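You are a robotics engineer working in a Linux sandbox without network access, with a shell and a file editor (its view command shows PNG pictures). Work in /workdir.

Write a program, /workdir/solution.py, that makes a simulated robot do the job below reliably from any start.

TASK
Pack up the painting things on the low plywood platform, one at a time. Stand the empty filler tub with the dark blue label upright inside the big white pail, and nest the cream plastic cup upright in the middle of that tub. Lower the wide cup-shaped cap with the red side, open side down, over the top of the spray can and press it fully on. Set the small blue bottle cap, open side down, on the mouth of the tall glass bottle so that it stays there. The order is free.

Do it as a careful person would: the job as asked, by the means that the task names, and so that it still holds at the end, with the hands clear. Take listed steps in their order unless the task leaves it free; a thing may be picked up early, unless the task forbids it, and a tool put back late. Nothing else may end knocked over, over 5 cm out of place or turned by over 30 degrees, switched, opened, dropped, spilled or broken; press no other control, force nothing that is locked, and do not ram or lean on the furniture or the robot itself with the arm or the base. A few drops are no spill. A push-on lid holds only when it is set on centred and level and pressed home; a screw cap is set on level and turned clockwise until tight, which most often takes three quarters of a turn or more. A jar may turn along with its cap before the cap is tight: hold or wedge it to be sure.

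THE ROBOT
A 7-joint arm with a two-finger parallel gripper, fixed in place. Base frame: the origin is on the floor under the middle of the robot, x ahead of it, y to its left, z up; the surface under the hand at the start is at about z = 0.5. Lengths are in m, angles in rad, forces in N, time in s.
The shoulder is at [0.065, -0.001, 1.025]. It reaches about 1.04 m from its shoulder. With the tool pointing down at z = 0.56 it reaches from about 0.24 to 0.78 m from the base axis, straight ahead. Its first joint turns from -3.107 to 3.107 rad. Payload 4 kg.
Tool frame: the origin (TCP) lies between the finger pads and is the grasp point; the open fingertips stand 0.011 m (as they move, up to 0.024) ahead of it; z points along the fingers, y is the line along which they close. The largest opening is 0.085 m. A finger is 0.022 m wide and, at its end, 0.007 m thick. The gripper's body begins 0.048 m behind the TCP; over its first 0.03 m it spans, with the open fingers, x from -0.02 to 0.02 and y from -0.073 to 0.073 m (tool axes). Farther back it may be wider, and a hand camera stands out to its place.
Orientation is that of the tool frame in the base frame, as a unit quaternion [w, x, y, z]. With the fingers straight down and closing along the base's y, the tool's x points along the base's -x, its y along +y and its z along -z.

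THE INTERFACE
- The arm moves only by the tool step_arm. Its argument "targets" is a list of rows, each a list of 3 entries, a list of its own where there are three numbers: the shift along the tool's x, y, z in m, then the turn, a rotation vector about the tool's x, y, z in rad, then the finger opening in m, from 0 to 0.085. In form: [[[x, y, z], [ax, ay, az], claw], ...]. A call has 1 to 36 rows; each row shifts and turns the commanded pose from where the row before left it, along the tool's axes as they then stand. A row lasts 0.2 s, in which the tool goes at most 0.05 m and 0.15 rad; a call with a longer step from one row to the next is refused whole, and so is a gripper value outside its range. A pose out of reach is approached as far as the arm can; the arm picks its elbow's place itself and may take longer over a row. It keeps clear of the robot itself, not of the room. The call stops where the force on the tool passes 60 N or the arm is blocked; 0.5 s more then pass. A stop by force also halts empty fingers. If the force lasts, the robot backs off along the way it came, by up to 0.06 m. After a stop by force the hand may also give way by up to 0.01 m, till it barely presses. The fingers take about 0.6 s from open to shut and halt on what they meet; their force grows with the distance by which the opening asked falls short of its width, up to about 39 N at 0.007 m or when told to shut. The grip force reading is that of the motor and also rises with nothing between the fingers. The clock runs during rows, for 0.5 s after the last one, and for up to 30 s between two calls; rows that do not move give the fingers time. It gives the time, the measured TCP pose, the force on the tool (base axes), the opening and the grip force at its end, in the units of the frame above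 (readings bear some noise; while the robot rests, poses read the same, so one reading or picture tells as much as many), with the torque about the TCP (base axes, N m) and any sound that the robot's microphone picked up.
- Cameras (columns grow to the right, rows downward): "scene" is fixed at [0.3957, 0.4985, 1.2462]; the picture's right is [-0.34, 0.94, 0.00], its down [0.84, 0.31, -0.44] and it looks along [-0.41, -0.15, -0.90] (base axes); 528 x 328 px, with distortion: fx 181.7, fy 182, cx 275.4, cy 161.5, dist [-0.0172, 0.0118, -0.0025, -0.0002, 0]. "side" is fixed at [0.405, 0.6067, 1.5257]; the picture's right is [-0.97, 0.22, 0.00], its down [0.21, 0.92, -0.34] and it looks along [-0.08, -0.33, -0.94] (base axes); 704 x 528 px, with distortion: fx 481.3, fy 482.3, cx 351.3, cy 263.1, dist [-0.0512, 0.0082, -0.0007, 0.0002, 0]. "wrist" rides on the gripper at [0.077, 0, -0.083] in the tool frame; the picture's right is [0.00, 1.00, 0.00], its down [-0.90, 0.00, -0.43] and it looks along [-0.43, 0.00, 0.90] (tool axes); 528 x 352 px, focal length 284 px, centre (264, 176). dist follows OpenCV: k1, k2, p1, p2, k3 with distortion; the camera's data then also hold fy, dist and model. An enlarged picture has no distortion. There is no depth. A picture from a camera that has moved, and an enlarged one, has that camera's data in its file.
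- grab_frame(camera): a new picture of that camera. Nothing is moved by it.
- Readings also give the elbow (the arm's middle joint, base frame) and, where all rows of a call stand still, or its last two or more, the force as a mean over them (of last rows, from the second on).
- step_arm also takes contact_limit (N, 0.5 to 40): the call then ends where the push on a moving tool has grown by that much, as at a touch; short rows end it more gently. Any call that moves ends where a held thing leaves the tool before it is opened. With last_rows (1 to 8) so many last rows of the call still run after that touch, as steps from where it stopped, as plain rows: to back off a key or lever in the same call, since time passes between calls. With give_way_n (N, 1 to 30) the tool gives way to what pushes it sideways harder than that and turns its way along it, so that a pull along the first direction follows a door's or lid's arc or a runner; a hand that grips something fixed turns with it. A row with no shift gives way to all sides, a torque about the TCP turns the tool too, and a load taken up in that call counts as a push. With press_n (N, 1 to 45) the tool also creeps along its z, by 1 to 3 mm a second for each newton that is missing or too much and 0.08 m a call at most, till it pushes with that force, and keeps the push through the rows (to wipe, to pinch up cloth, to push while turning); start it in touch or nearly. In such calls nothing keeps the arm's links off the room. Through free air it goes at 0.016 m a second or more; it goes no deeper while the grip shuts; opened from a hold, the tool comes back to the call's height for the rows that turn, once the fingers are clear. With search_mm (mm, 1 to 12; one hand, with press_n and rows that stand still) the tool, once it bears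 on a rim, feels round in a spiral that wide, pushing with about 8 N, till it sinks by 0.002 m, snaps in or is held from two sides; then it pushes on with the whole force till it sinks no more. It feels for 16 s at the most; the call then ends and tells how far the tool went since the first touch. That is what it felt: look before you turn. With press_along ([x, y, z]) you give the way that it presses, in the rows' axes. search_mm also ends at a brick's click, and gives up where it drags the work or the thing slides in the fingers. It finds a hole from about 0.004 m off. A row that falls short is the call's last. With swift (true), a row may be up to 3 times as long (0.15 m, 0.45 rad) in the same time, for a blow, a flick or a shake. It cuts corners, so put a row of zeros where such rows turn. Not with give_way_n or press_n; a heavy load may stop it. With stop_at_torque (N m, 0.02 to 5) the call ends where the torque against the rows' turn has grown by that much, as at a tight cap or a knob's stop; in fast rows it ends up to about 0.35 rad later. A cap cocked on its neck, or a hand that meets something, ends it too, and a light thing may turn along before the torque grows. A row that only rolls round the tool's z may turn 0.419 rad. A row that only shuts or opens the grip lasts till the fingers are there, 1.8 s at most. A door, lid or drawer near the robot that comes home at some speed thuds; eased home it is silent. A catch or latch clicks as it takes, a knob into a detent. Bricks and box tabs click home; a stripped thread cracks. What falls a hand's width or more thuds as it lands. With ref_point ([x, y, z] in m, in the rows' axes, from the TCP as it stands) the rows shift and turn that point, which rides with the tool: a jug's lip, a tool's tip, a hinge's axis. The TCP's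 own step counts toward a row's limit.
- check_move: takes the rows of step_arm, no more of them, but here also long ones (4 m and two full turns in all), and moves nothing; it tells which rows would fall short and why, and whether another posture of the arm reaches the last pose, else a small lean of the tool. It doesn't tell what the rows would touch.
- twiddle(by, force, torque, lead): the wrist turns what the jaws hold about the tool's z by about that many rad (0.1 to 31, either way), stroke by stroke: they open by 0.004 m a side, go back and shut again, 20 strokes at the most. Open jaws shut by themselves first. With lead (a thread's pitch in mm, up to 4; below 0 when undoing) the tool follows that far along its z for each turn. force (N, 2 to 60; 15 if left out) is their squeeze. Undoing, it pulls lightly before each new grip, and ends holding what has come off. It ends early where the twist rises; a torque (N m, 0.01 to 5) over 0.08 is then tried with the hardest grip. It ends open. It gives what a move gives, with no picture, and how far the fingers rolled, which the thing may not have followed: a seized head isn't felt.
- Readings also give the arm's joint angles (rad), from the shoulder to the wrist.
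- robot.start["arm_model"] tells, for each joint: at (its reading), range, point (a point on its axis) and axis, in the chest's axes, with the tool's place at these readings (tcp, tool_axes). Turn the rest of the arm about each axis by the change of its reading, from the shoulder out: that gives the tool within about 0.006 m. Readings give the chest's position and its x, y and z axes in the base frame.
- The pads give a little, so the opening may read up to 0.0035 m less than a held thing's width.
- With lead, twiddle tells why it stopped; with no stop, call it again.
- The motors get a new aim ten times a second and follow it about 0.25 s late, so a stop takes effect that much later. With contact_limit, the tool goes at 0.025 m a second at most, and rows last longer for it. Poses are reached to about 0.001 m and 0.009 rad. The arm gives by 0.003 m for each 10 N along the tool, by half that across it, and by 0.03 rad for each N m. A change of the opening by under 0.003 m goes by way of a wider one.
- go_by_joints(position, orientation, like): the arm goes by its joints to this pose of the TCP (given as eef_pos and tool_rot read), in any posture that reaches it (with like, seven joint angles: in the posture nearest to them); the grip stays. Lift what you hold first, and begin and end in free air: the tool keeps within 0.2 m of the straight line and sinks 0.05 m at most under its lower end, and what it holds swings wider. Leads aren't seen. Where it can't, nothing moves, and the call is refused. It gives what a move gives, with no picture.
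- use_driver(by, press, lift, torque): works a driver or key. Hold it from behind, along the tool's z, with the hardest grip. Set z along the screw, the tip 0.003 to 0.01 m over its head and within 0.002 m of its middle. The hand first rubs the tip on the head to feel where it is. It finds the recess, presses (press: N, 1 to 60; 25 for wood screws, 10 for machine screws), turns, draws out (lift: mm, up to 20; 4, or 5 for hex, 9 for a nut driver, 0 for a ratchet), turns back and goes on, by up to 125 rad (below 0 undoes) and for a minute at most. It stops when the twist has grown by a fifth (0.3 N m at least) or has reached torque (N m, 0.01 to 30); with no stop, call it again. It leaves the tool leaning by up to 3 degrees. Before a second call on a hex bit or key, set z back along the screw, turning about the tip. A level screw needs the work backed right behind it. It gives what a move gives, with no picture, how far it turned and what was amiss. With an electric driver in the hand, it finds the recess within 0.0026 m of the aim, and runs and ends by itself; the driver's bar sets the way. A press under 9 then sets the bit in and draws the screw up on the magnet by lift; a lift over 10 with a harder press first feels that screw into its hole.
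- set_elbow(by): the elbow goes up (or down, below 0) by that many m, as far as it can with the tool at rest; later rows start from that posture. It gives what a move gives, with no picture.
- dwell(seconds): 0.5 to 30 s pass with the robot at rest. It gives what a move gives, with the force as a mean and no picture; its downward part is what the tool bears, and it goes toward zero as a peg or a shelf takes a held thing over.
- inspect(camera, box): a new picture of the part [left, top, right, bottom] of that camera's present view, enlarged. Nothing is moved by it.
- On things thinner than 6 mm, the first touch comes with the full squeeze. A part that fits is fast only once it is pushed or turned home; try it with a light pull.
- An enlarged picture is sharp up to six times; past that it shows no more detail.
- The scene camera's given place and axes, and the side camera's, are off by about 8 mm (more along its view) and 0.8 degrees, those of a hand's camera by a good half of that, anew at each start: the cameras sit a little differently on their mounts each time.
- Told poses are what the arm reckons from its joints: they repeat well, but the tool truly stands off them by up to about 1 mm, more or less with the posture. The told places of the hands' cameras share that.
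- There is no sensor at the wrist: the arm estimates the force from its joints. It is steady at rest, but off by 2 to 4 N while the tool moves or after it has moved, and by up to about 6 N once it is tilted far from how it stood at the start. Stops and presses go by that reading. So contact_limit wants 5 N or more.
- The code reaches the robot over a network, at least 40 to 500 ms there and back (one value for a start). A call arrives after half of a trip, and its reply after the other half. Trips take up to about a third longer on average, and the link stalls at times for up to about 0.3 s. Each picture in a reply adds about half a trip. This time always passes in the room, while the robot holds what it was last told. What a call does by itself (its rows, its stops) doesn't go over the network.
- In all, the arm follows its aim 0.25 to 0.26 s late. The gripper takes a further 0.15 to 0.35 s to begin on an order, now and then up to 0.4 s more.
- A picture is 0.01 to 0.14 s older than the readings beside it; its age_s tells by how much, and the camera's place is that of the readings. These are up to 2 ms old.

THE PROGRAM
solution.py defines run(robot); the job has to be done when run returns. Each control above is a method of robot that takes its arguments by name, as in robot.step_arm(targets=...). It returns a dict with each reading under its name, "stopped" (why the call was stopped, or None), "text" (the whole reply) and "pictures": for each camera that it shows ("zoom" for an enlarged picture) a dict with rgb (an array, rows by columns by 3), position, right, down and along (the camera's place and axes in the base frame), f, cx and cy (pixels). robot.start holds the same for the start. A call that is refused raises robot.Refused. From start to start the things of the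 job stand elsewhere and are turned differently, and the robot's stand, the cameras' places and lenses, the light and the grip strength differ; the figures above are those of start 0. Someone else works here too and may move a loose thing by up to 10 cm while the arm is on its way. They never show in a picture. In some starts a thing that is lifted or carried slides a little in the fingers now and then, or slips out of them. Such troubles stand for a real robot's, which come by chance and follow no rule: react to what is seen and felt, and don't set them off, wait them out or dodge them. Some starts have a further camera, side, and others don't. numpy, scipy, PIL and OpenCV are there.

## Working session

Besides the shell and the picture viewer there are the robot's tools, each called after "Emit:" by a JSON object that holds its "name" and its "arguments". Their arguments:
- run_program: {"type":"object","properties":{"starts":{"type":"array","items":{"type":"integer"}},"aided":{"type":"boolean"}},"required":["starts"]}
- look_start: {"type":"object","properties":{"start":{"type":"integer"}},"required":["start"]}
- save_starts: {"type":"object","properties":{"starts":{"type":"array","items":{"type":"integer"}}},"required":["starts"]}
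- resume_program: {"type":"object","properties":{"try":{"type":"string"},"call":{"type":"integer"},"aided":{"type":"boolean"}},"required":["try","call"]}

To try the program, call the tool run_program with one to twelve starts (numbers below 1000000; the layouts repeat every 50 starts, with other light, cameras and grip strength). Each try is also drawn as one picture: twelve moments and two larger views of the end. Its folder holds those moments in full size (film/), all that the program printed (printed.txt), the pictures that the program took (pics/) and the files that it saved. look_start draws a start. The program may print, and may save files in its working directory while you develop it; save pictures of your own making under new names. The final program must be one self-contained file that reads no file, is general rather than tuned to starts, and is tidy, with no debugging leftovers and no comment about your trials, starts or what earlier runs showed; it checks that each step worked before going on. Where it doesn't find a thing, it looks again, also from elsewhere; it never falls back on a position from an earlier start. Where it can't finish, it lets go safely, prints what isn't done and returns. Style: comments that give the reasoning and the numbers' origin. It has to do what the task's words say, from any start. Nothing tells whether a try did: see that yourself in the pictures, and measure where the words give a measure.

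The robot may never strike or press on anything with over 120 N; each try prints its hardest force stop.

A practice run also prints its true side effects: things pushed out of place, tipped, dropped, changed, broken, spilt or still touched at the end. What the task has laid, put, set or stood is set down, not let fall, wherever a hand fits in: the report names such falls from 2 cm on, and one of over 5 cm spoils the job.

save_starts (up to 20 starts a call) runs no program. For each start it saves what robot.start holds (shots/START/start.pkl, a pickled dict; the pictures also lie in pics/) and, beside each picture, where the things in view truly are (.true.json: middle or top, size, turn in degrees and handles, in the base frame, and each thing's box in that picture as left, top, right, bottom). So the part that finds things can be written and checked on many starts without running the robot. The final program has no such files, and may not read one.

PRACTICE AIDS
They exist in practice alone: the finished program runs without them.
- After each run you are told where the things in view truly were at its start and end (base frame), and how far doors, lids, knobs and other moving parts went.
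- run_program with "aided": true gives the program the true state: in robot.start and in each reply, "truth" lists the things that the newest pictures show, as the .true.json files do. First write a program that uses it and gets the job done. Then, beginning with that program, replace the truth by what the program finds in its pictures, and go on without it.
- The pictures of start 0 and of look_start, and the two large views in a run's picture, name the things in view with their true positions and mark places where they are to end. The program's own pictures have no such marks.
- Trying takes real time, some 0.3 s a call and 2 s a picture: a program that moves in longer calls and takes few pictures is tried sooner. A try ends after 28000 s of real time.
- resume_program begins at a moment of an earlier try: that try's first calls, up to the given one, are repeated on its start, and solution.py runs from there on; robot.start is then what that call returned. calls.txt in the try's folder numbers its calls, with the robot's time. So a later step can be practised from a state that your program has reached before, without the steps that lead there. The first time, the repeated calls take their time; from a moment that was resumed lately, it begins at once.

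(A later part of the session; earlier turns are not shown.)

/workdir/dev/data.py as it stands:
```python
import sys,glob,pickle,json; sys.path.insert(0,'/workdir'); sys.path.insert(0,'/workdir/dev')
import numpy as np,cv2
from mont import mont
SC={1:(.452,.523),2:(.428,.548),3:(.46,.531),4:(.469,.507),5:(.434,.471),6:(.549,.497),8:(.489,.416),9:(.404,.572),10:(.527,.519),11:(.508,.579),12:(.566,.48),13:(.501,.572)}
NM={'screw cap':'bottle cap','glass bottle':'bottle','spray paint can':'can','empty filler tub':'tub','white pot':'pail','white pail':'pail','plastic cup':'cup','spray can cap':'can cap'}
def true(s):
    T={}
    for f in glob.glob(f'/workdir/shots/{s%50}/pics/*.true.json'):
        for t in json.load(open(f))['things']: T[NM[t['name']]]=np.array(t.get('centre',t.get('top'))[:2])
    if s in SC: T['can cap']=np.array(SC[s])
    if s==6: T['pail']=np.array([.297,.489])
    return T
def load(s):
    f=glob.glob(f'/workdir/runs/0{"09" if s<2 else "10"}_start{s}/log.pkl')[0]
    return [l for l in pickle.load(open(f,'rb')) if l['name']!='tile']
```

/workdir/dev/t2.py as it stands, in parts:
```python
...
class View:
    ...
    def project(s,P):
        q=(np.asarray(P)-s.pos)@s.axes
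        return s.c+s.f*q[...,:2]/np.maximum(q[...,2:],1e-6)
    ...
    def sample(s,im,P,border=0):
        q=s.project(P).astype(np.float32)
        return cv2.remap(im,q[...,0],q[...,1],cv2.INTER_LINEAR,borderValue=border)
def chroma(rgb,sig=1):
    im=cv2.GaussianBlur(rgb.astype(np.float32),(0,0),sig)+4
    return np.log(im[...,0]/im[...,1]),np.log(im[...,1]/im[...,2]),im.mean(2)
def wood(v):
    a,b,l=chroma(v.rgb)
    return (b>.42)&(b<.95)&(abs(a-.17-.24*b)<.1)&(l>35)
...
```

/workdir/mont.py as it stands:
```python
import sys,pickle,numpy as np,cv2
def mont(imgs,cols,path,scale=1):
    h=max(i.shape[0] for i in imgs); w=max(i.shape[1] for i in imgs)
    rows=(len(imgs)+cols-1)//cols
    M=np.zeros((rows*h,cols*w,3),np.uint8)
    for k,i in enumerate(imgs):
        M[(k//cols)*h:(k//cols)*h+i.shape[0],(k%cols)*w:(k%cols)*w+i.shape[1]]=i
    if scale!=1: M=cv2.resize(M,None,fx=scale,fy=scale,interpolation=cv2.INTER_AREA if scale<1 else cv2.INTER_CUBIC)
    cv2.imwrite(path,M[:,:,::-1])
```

View /workdir/v/a.png

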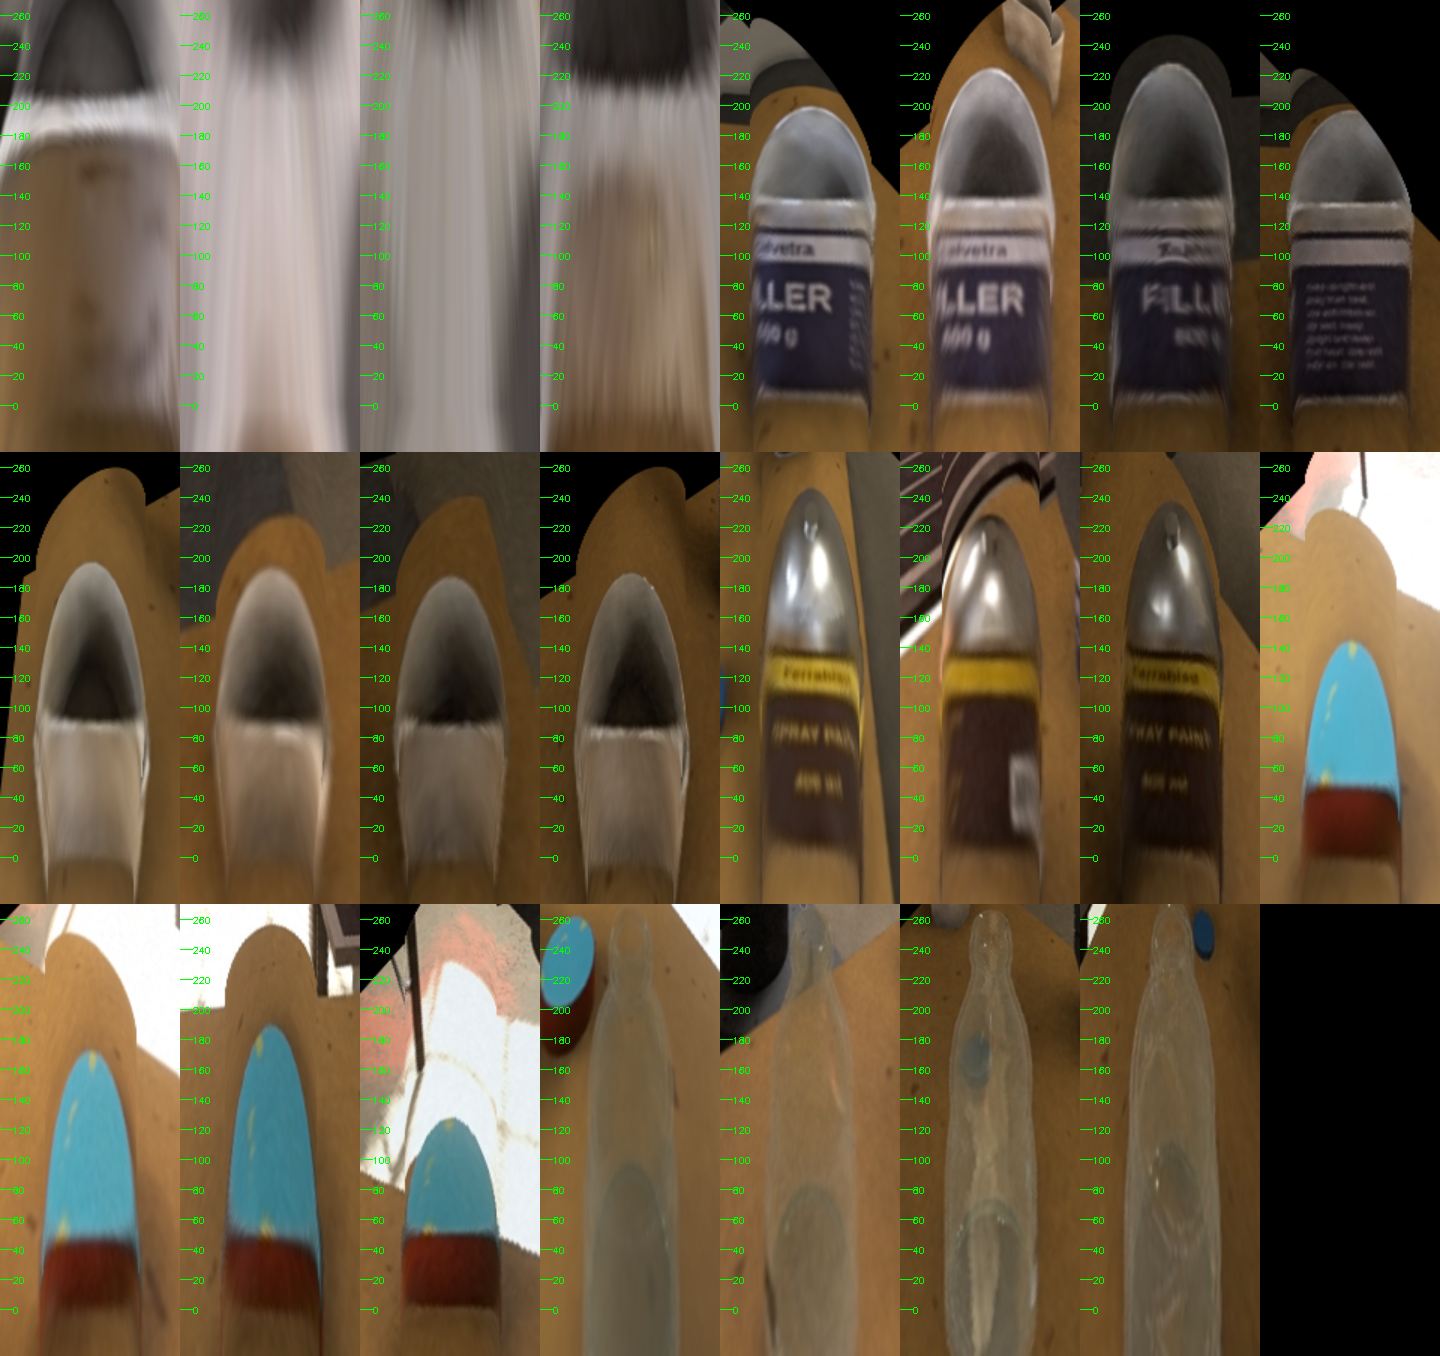

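```bash
cd /workdir && cat > dev/t6.py <<'E'
from t2 import *
import collections
C=pickle.load(open('dev/cal.pkl','rb'))
zones={'pail':[('side',.03,.064),('side',.1,.068),('side',.16,.072),('top',.2,.05),('top',.2,.072)],
'tub':[('side',.03,.039),('side',.055,.039),('side',.125,.04),('top',.135,.025)],
'cup':[('side',.02,.031),('side',.06,.035),('top',.085,.022),('top',.085,.032)],
'can':[('side',.03,.033),('side',.065,.033),('side',.12,.033),('top',.155,.015)],
'can cap':[('side',.025,.032),('top',.05,.02)],
'bottle cap':[('top',.014,.008)],
'bottle':[('top',.005,.018),('top',.06,.018),('top',.13,.018),('top',.2,.006)]}
S=collections.defaultdict(list)
for s in range(14):
    V=[View(l['pic'],C[s][:6]) for l in load(s)]; T=true(s)
    for v in V:
        a,b,l=chroma(v.rgb); w=wood(v); a0,b0,l0=np.median(a[w]),np.median(b[w]),np.median(l[w])
        F=np.dstack([a-a0,b-b0,np.log(l/l0)])
        S['wood'].append(F[w][::997]); S['wood0'].append([[a0,b0,l0/100]])
        for n,Z in zones.items():
            if n not in T: continue
            xy=T[n]; d=v.pos[:2]-xy; az=np.arctan2(d[1],d[0])
            for k,z,r in Z:
                if k=='side' and np.linalg.norm(d)<.3*(v.pos[2]-.5)+r: continue
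                t=az+(np.array([-.6,0,.6]) if k=='side' else np.arange(8)*np.pi/4)
                P=np.c_[xy[0]+r*np.cos(t),xy[1]+r*np.sin(t),0*t+z+.5]
                q=v.project(P); ok=(q>2).all(1)&(q[:,0]<525)&(q[:,1]<225)
                S[(n,k,z,r)].append(v.sample(F,P[None])[0][ok])
for k,x in S.items():
    x=np.concatenate(x); print(k,len(x),*[np.percentile(x[:,i],[10,50,90]).round(2) for i in range(3)])
E
python3 dev/t6.py
```

```text
wood 6781 [-0.03 -0.    0.03] [-0.1  -0.    0.08] [-0.33 -0.    0.26]
wood0 112 [0.3  0.33 0.35] [0.57 0.63 0.68] [0.75 0.92 1.15]
('pail', 'top', 0.2, 0.05) 248 [-0.26 -0.24 -0.21] [-0.65 -0.61 -0.57] [-0.68 -0.1   0.32]
('pail', 'top', 0.2, 0.072) 251 [-0.28 -0.26 -0.25] [-0.64 -0.61 -0.58] [0.16 0.46 0.67]
('tub', 'side', 0.03, 0.039) 128 [-0.23 -0.18 -0.11] [-0.89 -0.78 -0.54] [-1.21 -0.8  -0.08]
('tub', 'side', 0.055, 0.039) 120 [-0.23 -0.18 -0.13] [-0.9  -0.8  -0.61] [-1.04 -0.72 -0.2 ]
('tub', 'side', 0.125, 0.04) 99 [-0.24 -0.22 -0.19] [-0.59 -0.55 -0.5 ] [-0.02  0.17  0.35]
('tub', 'top', 0.135, 0.025) 364 [-0.3  -0.27 -0.23] [-0.64 -0.59 -0.52] [-1.06 -0.27  0.25]
('cup', 'side', 0.02, 0.031) 158 [-0.17 -0.14 -0.11] [-0.44 -0.39 -0.32] [-0.3  -0.07  0.11]
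('cup', 'side', 0.06, 0.035) 143 [-0.17 -0.15 -0.12] [-0.45 -0.4  -0.35] [-0.09  0.14  0.29]
('cup', 'top', 0.085, 0.022) 472 [-0.23 -0.19 -0.13] [-0.49 -0.41 -0.29] [-1.2  -0.39  0.07]
('cup', 'top', 0.085, 0.032) 470 [-0.23 -0.19 -0.13] [-0.49 -0.42 -0.31] [-0.85 -0.13  0.27]
('can', 'side', 0.03, 0.033) 114 [-0.22  0.1   0.21] [-0.53 -0.34  0.01] [-1.44 -1.1   0.1 ]
('can', 'side', 0.065, 0.033) 102 [-0.2   0.11  0.2 ] [-0.47 -0.34 -0.03] [-1.33 -1.04 -0.09]
('can', 'side', 0.12, 0.033) 89 [-0.1  -0.06 -0.01] [0.44 0.91 1.44] [-0.49 -0.15  0.1 ]
('can', 'top', 0.155, 0.015) 490 [-0.3  -0.24 -0.18] [-0.59 -0.5  -0.4 ] [-0.3   0.07  0.73]
('bottle cap', 'top', 0.014, 0.008) 643 [-0.94 -0.82 -0.61] [-0.98 -0.93 -0.83] [-0.62 -0.37 -0.19]
('bottle', 'top', 0.005, 0.018) 772 [-0.22 -0.19 -0.15] [-0.42 -0.35 -0.27] [-0.05  0.12  0.27]
('bottle', 'top', 0.06, 0.018) 761 [-0.22 -0.18 -0.13] [-0.39 -0.32 -0.24] [-0.03  0.13  0.28]
('bottle', 'top', 0.13, 0.018) 700 [-0.2  -0.16 -0.1 ] [-0.37 -0.3  -0.18] [0.01 0.17 0.3 ]
('bottle', 'top', 0.2, 0.006) 609 [-0.2  -0.13 -0.09] [-0.36 -0.27 -0.16] [-0.02  0.17  0.29]
('pail', 'side', 0.03, 0.064) 89 [-0.21 -0.13 -0.01] [-0.59 -0.45 -0.13] [-0.48 -0.15  0.29]
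('pail', 'side', 0.1, 0.068) 63 [-0.22 -0.17 -0.05] [-0.59 -0.51 -0.26] [-0.31  0.04  0.36]
('pail', 'side', 0.16, 0.072) 42 [-0.22 -0.16 -0.09] [-0.58 -0.5  -0.33] [-0.28  0.    0.31]
('can cap', 'side', 0.025, 0.032) 135 [0.46 0.63 0.73] [-0.08  0.14  0.34] [-1.22 -0.89 -0.61]
('can cap', 'top', 0.05, 0.02) 689 [-1.04 -0.98 -0.85] [-0.74 -0.71 -0.67] [0.18 0.34 0.47]
```

```bash
mkdir -p /workdir/src && cd /workdir && cat > src/a_head.py <<'E'
"""Pack up the painting things: tub into the pail, cup into the tub, and a cap
each on the spray can and on the glass bottle.

All seeing is done with the wrist camera. Its mount is first calibrated on the
specks in the plywood; the things are then found by colour and shape, and
measured again from close by right before the hand goes to them.
Lengths are in m, angles in rad, forces in N.
"""
import itertools
from dataclasses import dataclass

import cv2
import numpy as np
from scipy.optimize import least_squares
from scipy.spatial import cKDTree
from scipy.spatial.transform import Rotation

UP = np.array([0.0, 0.0, 1.0])


class Setback(Exception):
    """A step did not go as it should; the message says how."""


# ---------------------------------------------------------------- the things

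@dataclass(frozen=True)
class Thing:
    """A body of revolution. Sizes are measured in calibrated wrist pictures."""
    name: str
    profile: tuple      # its outline, as (height, radius) from the foot up
    bands: tuple        # (height, paint) where its side shows a telling colour
    face: tuple         # (height, paint) of what it shows from above
    rings: tuple        # radii of the sharp circular edges at its very top

    @property
    def height(self):
        return self.profile[-1][0]

    @property
    def width(self):
        return max(r for _, r in self.profile)

    def radius(self, height):
        return np.interp(height, *zip(*self.profile))


PAIL = Thing("pail", ((0, .062), (.2, .075)),
             ((.06, "stained"), (.15, "stained")), (.2, "white"), (.070, .075))
TUB = Thing("tub", ((0, .039), (.135, .041)),
            ((.03, "navy"), (.055, "navy"), (.08, "navy")), (.135, "white"), (.038, .0405))
CUP = Thing("cup", ((0, .029), (.085, .037)),
            ((.025, "cream"), (.06, "cream")), (.085, "cream"), (.035, .037))
CAN = Thing("spray can", ((0, .033), (.137, .033), (.158, .015), (.16, .006), (.172, .006)),
            ((.03, "brown"), (.09, "brown"), (.12, "yellow")), (.14, "silver"), (.006,))
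CAN_CAP = Thing("spray can's cap", ((0, .033), (.05, .0315)),
                ((.025, "red"),), (.05, "turquoise"), (.0305,))
BOTTLE = Thing("glass bottle", ((0, .03), (.15, .03), (.19, .025), (.225, .014), (.254, .014)),
               ((.02, "glass"), (.07, "glass"), (.12, "glass")), (.15, "glass"), (.0086,))
BOTTLE_CAP = Thing("bottle cap", ((0, .016), (.014, .016)), (), (.014, "blue"), (.016,))

# The most telling colours come first: what is found no longer confuses the rest.
THINGS = (CAN_CAP, BOTTLE_CAP, PAIL, TUB, CAN, CUP, BOTTLE)

# A colour is (log R/G, log G/B, log brightness), each less the plywood's in the
# same picture, which cancels cast and exposure. Given are the median over the
# surface and about 1.5 times its spread.
PAINTS = {
    "white": ((-.26, -.60, -.1), (.06, .08, 1.2)),
    "stained": ((-.17, -.50, 0.), (.09, .16, .6)),
    "navy": ((-.18, -.80, -.8), (.10, .15, .6)),
    "cream": ((-.17, -.41, -.2), (.06, .08, 1.0)),
    "brown": ((.11, -.33, -1.1), (.14, .20, .4)),
    "yellow": ((-.06, 1.0, -.15), (.12, .50, .5)),
    "silver": ((-.24, -.51, .1), (.08, .12, .8)),
    "red": ((.63, .14, -.9), (.22, .35, .5)),
    "turquoise": ((-.97, -.71, .34), (.20, .12, .3)),
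    "blue": ((-.80, -.92, -.4), (.25, .14, .35)),
    "glass": ((-.17, -.32, .14), (.06, .10, .25)),
}


def circle(count):
    """Unit vectors all round, level."""
    turn = np.arange(count) * 2 * np.pi / count
    return np.c_[np.cos(turn), np.sin(turn), np.zeros(count)]


def apart(a, b):
    """Distance as seen from above."""
    return np.linalg.norm(np.asarray(a)[..., :2] - np.asarray(b)[..., :2], axis=-1)

E
cat > src/b_view.py <<'E'

# ------------------------------------------------------------------ pictures

class View:
    """A wrist picture with its camera's place, corrected for the mount's error."""

    def __init__(self, picture, mount):
        self.picture = picture
        self.rgb = np.asarray(picture["rgb"], np.float32)
        self.focal = picture["f"]
        self.centre = np.array([picture["cx"], picture["cy"]]) - 0.5    # OpenCV's pixel grid
        self.remount(mount)

    def remount(self, mount):
        """mount: a shift and a rotation vector, both in the camera's own axes."""
        told = np.c_[self.picture["right"], self.picture["down"], self.picture["along"]]
        self.place = self.picture["position"] + told @ mount[:3]
        self.axes = told @ Rotation.from_rotvec(mount[3:6]).as_matrix()

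    def project(self, points):
        local = (points - self.place) @ self.axes
        return self.centre + self.focal * local[..., :2] / np.maximum(local[..., 2:], 1e-3)

    def rays(self, pixels):
        flat = (pixels - self.centre) / self.focal
        return np.concatenate([flat, np.ones_like(flat[..., :1])], -1) @ self.axes.T

    def on_level(self, pixels, z):
        rays = self.rays(pixels)
        return self.place + rays * (z - self.place[2]) / rays[..., 2:]

    def sample(self, image, points):
        """The image's values at a 2-D array of points; 0 outside the picture."""
        pixels = self.project(points).astype(np.float32)
        return cv2.remap(image, pixels, None, cv2.INTER_LINEAR)

    def colours(self, blur=1.0):
        rgb = cv2.GaussianBlur(self.rgb, (0, 0), blur) + 4      # tames the grain in dark parts
        red, green, blue = np.log(rgb).transpose(2, 0, 1)
        return np.dstack([red - green, green - blue, np.log(rgb.mean(2))])

    def plywood(self):
        """Mask of the plywood, whose hues lie along one line from shade to sun."""
        a, b, light = self.colours().transpose(2, 0, 1)
        return (b > .42) & (b < .95) & (abs(a - .17 - .24 * b) < .1) & (light > np.log(35))


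def level_grid(low, high, step, z):
    x, y = np.meshgrid(np.arange(low[0], high[0], step), np.arange(low[1], high[1], step))
    return np.dstack([x, y, np.full_like(x, z)])

E
cat > src/c_calib.py <<'E'

# --------------------------------------------------------------- calibration

def specks(view, z):
    """Pixels of the 50 clearest dark specks in the plywood."""
    wood = cv2.morphologyEx(view.plywood().astype(np.uint8), cv2.MORPH_CLOSE, np.ones((5, 5)))
    wood = cv2.erode(wood, np.ones((9, 9)), borderValue=0)
    spread = view.on_level(np.argwhere(wood)[:, ::-1], z)
    spread = spread[apart(spread, view.place) < 0.8]
    if len(spread) < 1000:
        return np.zeros((0, 2))
    # Seen flat at 1 mm a cell, a speck looks the same from every side.
    grid = level_grid(spread.min(0), spread.max(0), 0.001, z)
    grey = np.log(view.sample(view.rgb[..., :2].sum(2), grid) + 8)
    dark = cv2.GaussianBlur(grey, (0, 0), 5) - cv2.GaussianBlur(grey, (0, 0), 2.2)
    peaks = (dark == cv2.dilate(dark, np.ones((11, 11)))) & (dark > .015)
    i, j = np.nonzero((peaks & (view.sample(wood, grid) > 0))[1:-1, 1:-1])
    best = np.argsort(-dark[i + 1, j + 1])[:50]
    i, j = i[best] + 1, j[best] + 1
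    points = grid[i, j]
    for axis, (before, after) in enumerate(((dark[i, j - 1], dark[i, j + 1]),
                                            (dark[i - 1, j], dark[i + 1, j]))):
        points[:, axis] += 0.0005 * (after - before) / (2 * dark[i, j] - before - after + 1e-9)
    return view.project(points)


def calibrate(views):
    """The mount's error and the platform's height that make all views agree on
    where the specks lie, and how many pairs of sightings then match."""
    guess = np.r_[np.zeros(6), 0.5]         # the task gives the surface as about z = 0.5
    seen = [specks(view, guess[6]) for view in views]

    def places(x):
        for view in views:
            view.remount(x)
        return [view.on_level(pixels, x[6])[:, :2] for view, pixels in zip(views, seen)]

    def misfit(x):
        at = places(x)
        return np.concatenate([(at[a][i] - at[b][j]).ravel() for a, b, i, j in pairs]) / 0.0005

    for stage, gate in enumerate((.004, .003, .0015, .0012)):
        at, pairs = places(guess), []
        for a, b in itertools.combinations(range(len(views)), 2):
            gaps = at[a][:, None] - at[b][None]
            if stage == 0:
                # Uncalibrated views differ by up to 4 cm: take the shift with most votes.
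                near = gaps[np.linalg.norm(gaps, axis=2) < .04]
                votes = cKDTree(near).query_ball_point(near, gate, return_length=True)
                if votes.max(initial=0) < 6:
                    continue
                gaps = gaps - near[votes.argmax()]
            pairs.append((a, b, *np.nonzero(np.linalg.norm(gaps, axis=2) < gate)))
        matches = sum(len(i) for _, _, i, _ in pairs)
        if matches < 20:
            break
        guess = least_squares(misfit, guess, x_scale=.005,
                              loss="cauchy" if stage else "soft_l1").x
    places(guess)
    return guess[:6], guess[6], matches

E
cat > src/d_find.py <<'E'

# ------------------------------------------------- finding things by colour

def platform_outline(views, z):
    """Corners of the rectangle round the largest stretch of plywood."""
    grid = level_grid((-1.2, -1.2), (1.2, 1.2), 0.005, z)
    wood = np.max([view.sample(view.plywood().astype(np.uint8), grid) for view in views], 0)
    wood = cv2.morphologyEx(wood, cv2.MORPH_OPEN, np.ones((5, 5)))
    count, labels, stats, _ = cv2.connectedComponentsWithStats(wood)
    if count < 2:
        raise Setback("the plywood platform is not in sight")
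    cells = grid[labels == 1 + stats[1:, cv2.CC_STAT_AREA].argmax()]
    return cv2.boxPoints(cv2.minAreaRect(cells[:, :2].astype(np.float32)))


def spots_within(corners, z, margin, step):
    """A grid of places at least margin inside the rectangle."""
    a, b = corners[1] - corners[0], corners[3] - corners[0]
    long_a, long_b = np.linalg.norm(a), np.linalg.norm(b)
    grid = level_grid((margin, margin), (long_a - margin, long_b - margin), step, z).reshape(-1, 3)
    grid[:, :2] = corners[0] + grid[:, :2] @ np.array([a / long_a, b / long_b])
    return grid


class Evidence:
    """How much each pixel of a whole picture is like each paint."""

    def __init__(self, view):
        self.view = view
        colours, wood = view.colours(), view.plywood()
        # With next to no plywood in view, its usual colour has to do.
        colours -= np.median(colours[wood], 0) if wood.sum() > 2000 else np.float32([.33, .63, 4.5])
        self.like = {paint: np.exp(-.5 * (((colours - middle) / spread) ** 2).sum(2)).astype(np.float32)
                     for paint, (middle, spread) in PAINTS.items()}
        # The open fingers fill the lower corners: below 63 % of the height and
        # outside the middle third. What lies behind them is not known.
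        rows, columns = wood.shape
        self.usable = np.ones(wood.shape, np.float32)
        self.usable[int(.63 * rows):] = 0
        self.usable[:, int(.33 * columns):int(.67 * columns)] = 1

    def explain(self, thing, foot):
        """Take a found thing's outline out of the evidence for the others."""
        if thing is BOTTLE:         # things show through it
            return
        hull = np.concatenate([foot + z * UP + (r + .003) * circle(24) for z, r in thing.profile])
        pixels = np.clip(self.view.project(hull), -5000, 5000).astype(np.int32)
        cv2.fillConvexPoly(self.usable, cv2.convexHull(pixels), 0)

    def tally(self, thing, feet):
        """For the thing standing at each of feet: likeness and weight summed over
        points on it (row 0) and just off its outline (row 1)."""
        camera = self.view.place
        toward = (camera - feet) * [1, 1, 0]
        toward /= np.linalg.norm(toward, axis=1, keepdims=True) + 1e-9
        across = np.cross(UP, toward)
        top, top_paint = thing.face
        top_radius, gap = thing.radius(top), 0.007
        sums = np.zeros((2, 2, len(feet)))

        def add(row, paint, height, radius, turns):
            points = (feet + height * UP)[:, None] + radius * (
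                np.cos(turns)[:, None] * toward[:, None] + np.sin(turns)[:, None] * across[:, None])
            weight = self.view.sample(self.usable, points)
            if height < top:        # the thing's own top may hide these
                share = (top - height) / (camera[2] - points[..., 2:])
                passing = points + share * (camera - points)
                weight *= apart(passing, feet[:, None]) > top_radius + 0.004
            sums[row, 0] += (weight * self.view.sample(self.like[paint], points)).sum(1)
            sums[row, 1] += weight.sum(1)

        add(0, top_paint, top, 0.8 * top_radius, np.arange(8) * np.pi / 4)
        add(1, top_paint, top, top_radius + gap, np.linspace(.5, 1.5, 5) * np.pi)
        for height, paint in thing.bands:
            add(0, paint, height, thing.radius(height), np.linspace(-.9, .9, 4))
            add(1, paint, height, thing.radius(height) + gap, np.array([-.5, .5]) * np.pi)
        foot_paint = thing.bands[0][1] if thing.bands else top_paint
        add(1, foot_paint, 0, thing.radius(0) + gap, np.linspace(-.9, .9, 3))
        return sums


def score(thing, feet, evidence):
    """From 0 to 1: its paints show where it would stand, and not around it."""
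    sums = sum(each.tally(thing, feet) for each in evidence)
    # The added weight keeps a place that is hardly seen from scoring high.
    on, off = sums[:, 0] / (sums[:, 1] + 3)
    return on - off


def find_things(views, things, spots, known):
    """Best place and score for each of things among spots, given the known feet."""
    evidence = [Evidence(view) for view in views]
    taken, found = dict(known), {}
    for thing, foot in known.items():
        for each in evidence:
            each.explain(thing, foot)
    for thing in things:
        free = np.ones(len(spots), bool)
        for other, foot in taken.items():
            free &= apart(spots, foot) > thing.radius(0) + other.radius(0) - 0.005
        scores = score(thing, spots[free], evidence)
        foot = spots[free][scores.argmax()]
        found[thing] = foot, scores.max(), scores[apart(spots[free], foot) > 0.04].max()
        if scores.max() > 0.2:
            taken[thing] = foot
            for each in evidence:
                each.explain(thing, foot)
    return found

E
cat > dev/build.sh <<'E'
cd /workdir; cat src/[a-z]_*.py > dev/lib.py; cat dev/lib.py $1 > solution.py
E
cat > dev/t7.py <<'E'
from data import *
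from lib import *
import time
C=pickle.load(open('dev/cal.pkl','rb'))
NM2={PAIL:'pail',TUB:'tub',CUP:'cup',CAN:'can',CAN_CAP:'can cap',BOTTLE:'bottle',BOTTLE_CAP:'bottle cap'}
print([t.name for t in THINGS])
for s in range(14):
    t0=time.time()
    V=[View(l['pic'],C[s][:6]) for l in load(s)][:3]; T=true(s); z=C[s][6]
    c=platform_outline(V,z); sp=spots_within(c,z,0.005,0.005)
    F=find_things(V,THINGS,sp,{})
    print(s,' | '.join('%2.0f %.2f %.2f'%(1e3*apart(f[0],T.get(NM2[t],f[0])),f[1],f[2]) for t,f in F.items()),len(sp),'%.1fs'%(time.time()-t0), c.mean(0).round(3))
E
sh dev/build.sh; python3 dev/t7.py
```

```text
["spray can's cap", 'bottle cap', 'pail', 'tub', 'spray can', 'cup', 'glass bottle']
0  0 0.61 0.13 |  4 0.28 0.00 |  1 0.59 0.28 |  5 0.32 0.10 |  2 0.36 0.28 |  1 0.44 0.31 |  3 0.49 0.11 15687 2.5s [0.554 0.304]
1  1 0.61 0.09 |  6 0.27 0.01 |  3 0.58 0.25 |  3 0.59 0.15 |  3 0.21 0.14 |  4 0.46 0.33 |  1 0.60 0.15 15687 2.5s [0.588 0.34 ]
2  1 0.56 0.09 |  5 0.31 0.00 |  1 0.65 0.29 |  5 0.34 0.12 |  4 0.38 0.19 |  3 0.60 0.39 |  2 0.55 0.19 15416 2.4s [0.588 0.272]
3  3 0.70 0.12 |  5 0.34 0.01 |  3 0.51 0.32 |  4 0.60 0.14 |  1 0.32 0.21 |  8 0.54 0.30 |  3 0.61 0.15 15604 2.3s [0.589 0.339]
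4  2 0.65 0.12 |  9 0.25 0.01 |  5 0.57 0.33 |  3 0.63 0.12 |  2 0.30 0.13 |  8 0.55 0.38 |  2 0.63 0.15 15687 2.4s [0.518 0.34 ]
5  2 0.62 0.13 |  7 0.26 0.00 |  1 0.40 0.20 |  3 0.45 0.13 |  3 0.42 0.17 |  5 0.59 0.25 |  5 0.49 0.18 15876 2.5s [0.483 0.305]
6  1 0.71 0.12 |  5 0.31 0.00 |  3 0.60 0.23 |  6 0.38 0.12 |  2 0.34 0.13 |  7 0.58 0.43 |  2 0.69 0.22 15687 2.3s [0.588 0.342]
7  0 0.59 0.16 |  3 0.34 0.00 |  5 0.46 0.23 |  3 0.40 0.15 |  3 0.34 0.20 |  5 0.58 0.24 |  5 0.52 0.15 15687 2.4s [0.554 0.376]
8  2 0.70 0.12 |  6 0.31 0.01 | 11 0.41 0.24 |  2 0.52 0.15 |  3 0.31 0.14 |  6 0.59 0.40 |  4 0.54 0.16 15416 2.3s [0.518 0.267]
9  4 0.57 0.12 |  8 0.16 0.01 |  4 0.49 0.28 |  4 0.64 0.16 |  1 0.39 0.28 |  2 0.52 0.36 |  2 0.63 0.22 15876 2.5s [0.555 0.304]
10  1 0.61 0.10 |  8 0.22 0.00 |  2 0.54 0.23 |  7 0.51 0.13 |  5 0.44 0.11 |  6 0.55 0.38 |  0 0.58 0.30 15687 2.2s [0.554 0.376]
11  3 0.59 0.13 |  6 0.37 0.01 |  3 0.55 0.22 |  4 0.65 0.16 |  1 0.35 0.15 |  3 0.59 0.53 |  1 0.53 0.20 15604 2.4s [0.551 0.306]
12  1 0.59 0.10 |  5 0.26 0.00 |  4 0.51 0.19 |  6 0.58 0.13 |  2 0.43 0.14 |  6 0.59 0.51 |  1 0.52 0.18 15687 2.5s [0.553 0.375]
13  3 0.60 0.12 |  4 0.34 0.00 |  3 0.59 0.30 |  6 0.34 0.13 |  4 0.39 0.15 |  5 0.56 0.38 |  4 0.61 0.20 15687 2.4s [0.554 0.301]
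```

```bash
cd /workdir && python3 - <<'E'
import re
p='src/d_find.py'; s=open(p).read()
s=s.replace('''        if thing is BOTTLE:         # things show through it
            return
''','')
s=s.replace("add(0, top_paint, top, 0.8 * top_radius,","add(0, top_paint, top, top_radius - gap,")
s=s.replace("colours, wood = view.colours(), view.plywood()","colours, wood = view.colours(0.7), view.plywood()")
open(p,'w').write(s)
p='src/a_head.py'; s=open(p).read()
s=s.replace("THINGS = (CAN_CAP, BOTTLE_CAP, PAIL, TUB, CAN, CUP, BOTTLE)","THINGS = (CAN_CAP, BOTTLE_CAP, PAIL, TUB, BOTTLE, CUP, CAN)")
open(p,'w').write(s)
E
sh dev/build.sh; python3 dev/t7.py; sed -i 's/\[:3\]; T=/[:int(sys.argv[1])]; T=/' dev/t7.py; python3 dev/t7.py 8
```

```text
["spray can's cap", 'bottle cap', 'pail', 'tub', 'glass bottle', 'cup', 'spray can']
0  0 0.64 0.13 |  1 0.65 0.01 |  1 0.57 0.25 |  5 0.32 0.11 |  3 0.48 0.14 |  1 0.44 0.20 |  2 0.37 0.30 15687 2.2s [0.554 0.304]
1  1 0.66 0.09 |  1 0.68 0.01 |  3 0.54 0.24 |  3 0.60 0.15 |  1 0.61 0.15 |  4 0.45 0.26 |  3 0.23 0.13 15687 2.3s [0.588 0.34 ]
2  1 0.59 0.09 |  1 0.69 0.00 |  1 0.64 0.30 |  5 0.35 0.12 |  2 0.52 0.18 |  3 0.59 0.31 |  4 0.38 0.16 15416 2.2s [0.588 0.272]
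3  3 0.75 0.12 |  3 0.67 0.01 |  3 0.52 0.32 |  4 0.60 0.14 |  3 0.61 0.15 |  8 0.53 0.23 |  1 0.32 0.19 15604 2.2s [0.589 0.339]
4  2 0.70 0.11 |  3 0.60 0.01 |  3 0.54 0.30 |  3 0.64 0.12 |  2 0.64 0.18 |  8 0.54 0.20 |  2 0.31 0.12 15687 2.2s [0.518 0.34 ]
5  2 0.68 0.12 |  2 0.63 0.01 |  1 0.42 0.20 |  3 0.46 0.13 |  5 0.49 0.18 |  5 0.60 0.20 |  3 0.43 0.18 15876 2.3s [0.483 0.305]
6  1 0.76 0.12 |  1 0.79 0.00 |  3 0.59 0.21 |  6 0.38 0.12 |  2 0.68 0.21 |  7 0.57 0.28 |  4 0.35 0.13 15687 2.7s [0.588 0.342]
7  0 0.64 0.16 |  2 0.69 0.01 |  7 0.44 0.19 |  3 0.40 0.16 |  5 0.53 0.16 |  5 0.56 0.25 |  4 0.34 0.18 15687 2.3s [0.554 0.376]
8  2 0.73 0.12 |  1 0.72 0.01 |  5 0.39 0.22 |  2 0.52 0.17 |  4 0.53 0.17 |  6 0.57 0.20 |  3 0.31 0.20 15416 2.2s [0.518 0.267]
9  4 0.62 0.12 |  3 0.34 0.01 |  4 0.48 0.24 |  4 0.65 0.15 |  2 0.62 0.26 |  2 0.51 0.18 |  5 0.44 0.29 15876 2.4s [0.555 0.304]
10  1 0.67 0.10 |  1 0.51 0.00 |  2 0.55 0.22 |  3 0.51 0.13 |  0 0.58 0.29 |  6 0.50 0.24 |  5 0.47 0.10 15687 2.7s [0.554 0.376]
11  3 0.64 0.12 |  4 0.64 0.01 |  3 0.56 0.23 |  4 0.65 0.15 |  1 0.50 0.20 |  3 0.56 0.28 |  1 0.34 0.15 15604 2.3s [0.551 0.306]
12  4 0.65 0.12 |  5 0.56 0.00 |  1 0.54 0.20 |  6 0.57 0.12 |  1 0.50 0.19 |  6 0.59 0.25 |  2 0.44 0.14 15687 2.4s [0.553 0.375]
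13  3 0.65 0.12 |  3 0.71 0.00 |  3 0.56 0.27 |  6 0.33 0.13 |  4 0.60 0.24 |  5 0.54 0.22 |  4 0.38 0.14 15687 2.4s [0.554 0.301]
["spray can's cap", 'bottle cap', 'pail', 'tub', 'glass bottle', 'cup', 'spray can']
0  0 0.66 0.10 |  1 0.65 0.01 |  1 0.50 0.26 |  1 0.55 0.09 |  3 0.51 0.15 |  1 0.48 0.24 |  2 0.38 0.30 15770 7.2s [0.555 0.303]
1  1 0.71 0.11 |  1 0.79 0.01 |  3 0.51 0.22 |  3 0.63 0.17 |  1 0.61 0.18 |  2 0.52 0.26 |  3 0.35 0.13 15687 6.3s [0.589 0.339]
2  1 0.65 0.10 |  1 0.78 0.01 |  1 0.64 0.30 |  0 0.49 0.10 |  2 0.51 0.18 |  3 0.62 0.32 |  2 0.52 0.16 15498 6.0s [0.589 0.271]
3  3 0.76 0.12 |  3 0.80 0.01 |  3 0.53 0.24 |  2 0.71 0.16 |  3 0.61 0.19 |  5 0.55 0.28 |  1 0.46 0.20 15604 6.6s [0.589 0.339]
4  2 0.75 0.12 |  2 0.46 0.01 |  2 0.56 0.28 |  3 0.74 0.19 |  2 0.57 0.19 |  4 0.57 0.22 |  5 0.43 0.14 15687 6.4s [0.519 0.341]
5  2 0.73 0.14 |  2 0.74 0.01 |  1 0.42 0.30 |  3 0.63 0.12 |  5 0.54 0.16 |  5 0.63 0.19 |  3 0.49 0.18 15876 6.5s [0.483 0.305]
6  1 0.81 0.14 |  1 0.74 0.01 |  3 0.52 0.24 |  6 0.48 0.12 |  2 0.68 0.18 |  7 0.58 0.32 |  4 0.48 0.12 15853 6.9s [0.59 0.34]
7  0 0.69 0.11 |  2 0.74 0.01 |  0 0.44 0.23 |  3 0.61 0.12 |  5 0.53 0.17 |  5 0.64 0.19 |  3 0.35 0.22 15876 6.9s [0.555 0.377]
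8  2 0.77 0.11 |  1 0.58 0.01 |  6 0.43 0.31 |  2 0.52 0.17 |  4 0.52 0.20 |  6 0.56 0.22 |  2 0.43 0.21 15604 7.2s [0.519 0.269]
9  4 0.75 0.12 |  3 0.68 0.01 |  3 0.46 0.24 |  2 0.73 0.19 |  2 0.59 0.16 |  5 0.53 0.21 |  4 0.42 0.29 16150 7.7s [0.557 0.303]
10  1 0.71 0.13 |  0 0.55 0.00 |  2 0.62 0.23 |  4 0.56 0.14 |  2 0.53 0.22 |  8 0.43 0.23 |  3 0.54 0.12 16150 6.8s [0.556 0.379]
11  3 0.68 0.12 |  4 0.69 0.02 |  3 0.58 0.26 |  4 0.70 0.16 |  1 0.48 0.14 |  3 0.61 0.27 |  1 0.44 0.15 15604 8.2s [0.551 0.306]
12  1 0.68 0.12 |  5 0.47 0.00 |  4 0.64 0.19 |  6 0.61 0.17 |  1 0.49 0.16 |  6 0.65 0.21 |  4 0.42 0.11 15687 7.7s [0.554 0.374]
13  3 0.69 0.12 |  3 0.69 0.01 |  3 0.55 0.24 |  2 0.49 0.09 |  4 0.59 0.18 |  5 0.60 0.24 |  1 0.43 0.17 15687 6.0s [0.554 0.301]
```

```bash
cd /workdir && python3 - <<'E'
p='src/d_find.py'; s=open(p).read()
s=s.replace('''        # The open fingers fill''','''        self.wood = wood.astype(np.float32)
        # The open fingers fill''')
s=s.replace('''    on, off = sums[:, 0] / (sums[:, 1] + 3)
    return on - off
''','''    on, off = sums[:, 0] / (sums[:, 1] + 3)
    # Nothing stands where a picture shows bare plywood.
    bare = np.max([each.view.sample(each.wood, feet[:, None] + 0.008 * circle(4)).mean(1)
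                   for each in evidence], 0)
    return on - off - 0.3 * bare
''')
open(p,'w').write(s)
E
sh dev/build.sh; python3 dev/t7.py 3
```

```text
["spray can's cap", 'bottle cap', 'pail', 'tub', 'glass bottle', 'cup', 'spray can']
0  0 0.64 0.02 |  1 0.65 0.01 |  1 0.57 0.25 |  5 0.32 0.07 |  5 0.38 0.14 |  1 0.42 0.07 | 230 0.30 0.26 15687 2.3s [0.554 0.304]
1  1 0.66 0.01 |  1 0.68 0.01 |  3 0.47 0.23 |  3 0.60 0.13 |  1 0.61 0.13 |  4 0.45 0.12 |  3 0.23 0.05 15687 2.6s [0.588 0.34 ]
2  1 0.59 0.02 |  1 0.69 0.00 |  1 0.64 0.22 |  5 0.35 0.12 |  2 0.52 0.15 |  3 0.59 0.15 |  4 0.28 0.05 15416 3.1s [0.588 0.272]
3  3 0.75 0.10 |  3 0.67 0.01 |  3 0.52 0.32 |  4 0.60 0.12 |  3 0.61 0.14 |  8 0.53 0.17 |  6 0.21 0.19 15604 2.5s [0.589 0.339]
4  2 0.70 0.03 |  3 0.60 0.01 |  3 0.54 0.30 |  3 0.64 0.10 |  2 0.64 0.18 |  8 0.54 0.20 |  5 0.22 0.12 15687 2.4s [0.518 0.34 ]
5  2 0.68 0.00 |  2 0.63 0.01 |  1 0.42 0.20 |  3 0.46 0.11 |  5 0.49 0.10 |  5 0.60 0.20 |  3 0.41 0.18 15876 2.4s [0.483 0.305]
6  1 0.76 0.02 |  1 0.79 0.00 |  3 0.59 0.20 |  6 0.38 0.10 |  2 0.68 0.14 |  7 0.57 0.28 |  9 0.23 0.02 15687 2.3s [0.588 0.342]
7  0 0.64 0.14 |  2 0.69 0.01 | 11 0.43 0.19 |  3 0.40 0.11 |  5 0.53 0.12 |  5 0.56 0.22 |  4 0.29 0.19 15687 2.3s [0.554 0.376]
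8  2 0.73 0.00 |  1 0.72 0.01 |  5 0.39 0.21 |  2 0.52 0.17 |  4 0.53 0.17 |  6 0.57 0.19 |  3 0.23 0.18 15416 2.7s [0.518 0.267]
9  4 0.62 0.02 |  3 0.34 0.01 |  1 0.44 0.24 |  4 0.65 0.14 |  2 0.62 0.12 |  2 0.51 0.17 |  5 0.44 0.30 15876 2.6s [0.555 0.304]
10  1 0.67 0.03 |  1 0.51 0.00 |  2 0.55 0.22 |  3 0.51 0.13 |  0 0.58 0.29 |  6 0.50 0.21 |  5 0.47 0.06 15687 2.3s [0.554 0.376]
11  3 0.64 0.12 |  4 0.64 0.01 |  3 0.56 0.23 |  4 0.65 0.15 |  1 0.50 0.11 |  3 0.56 0.27 |  1 0.34 0.14 15604 2.5s [0.551 0.306]
12  4 0.65 0.00 |  5 0.56 0.00 |  1 0.54 0.19 |  6 0.57 0.12 |  1 0.50 0.07 |  6 0.59 0.25 |  7 0.37 0.10 15687 2.3s [0.553 0.375]
13  3 0.65 0.12 |  3 0.71 0.00 |  3 0.56 0.27 |  6 0.33 0.10 |  4 0.60 0.13 |  5 0.54 0.18 |  1 0.19 0.11 15687 2.7s [0.554 0.301]
```

```bash
cd /workdir && python3 - <<'E'
p='src/d_find.py'; s=open(p).read()
s=s.replace('''        self.wood = wood.astype(np.float32)
''','')
s=s.replace('''    # Nothing stands where a picture shows bare plywood.
    bare = np.max([each.view.sample(each.wood, feet[:, None] + 0.008 * circle(4)).mean(1)
                   for each in evidence], 0)
    return on - off - 0.3 * bare
''','''    return on - off
''')
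s=s.replace("scores[apart(spots[free], foot) > 0.04].max()","scores[apart(spots[free], foot) > 0.04].max(), spots[free][(scores*(apart(spots[free], foot) > 0.04)).argmax()]")
open(p,'w').write(s)
E
sh dev/build.sh; cat > dev/t8.py <<'E'
from data import *
from lib import *
C=pickle.load(open('dev/cal.pkl','rb'))
ims=[]
for s in (0,9,1):
    V=[View(l['pic'],C[s][:6]) for l in load(s)][:3]; T=true(s); z=C[s][6]
    c=platform_outline(V,z); sp=spots_within(c,z,0.005,0.005)
    F=find_things(V,THINGS,sp,{})
    for v in V:
        im=v.rgb.astype(np.uint8).copy()
        for k,col in ((0,(0,255,0)),(3,(255,0,0))):
            f=F[CAN][k]
            for zz,r in CAN.profile[:2]:
                cv2.polylines(im,[v.project(f+zz*UP+r*circle(24)).round().astype(np.int32)],True,col)
        ims.append(im)
mont(ims,3,'v/a.png')
E
python3 dev/t8.py
```

```text
(no output)
```

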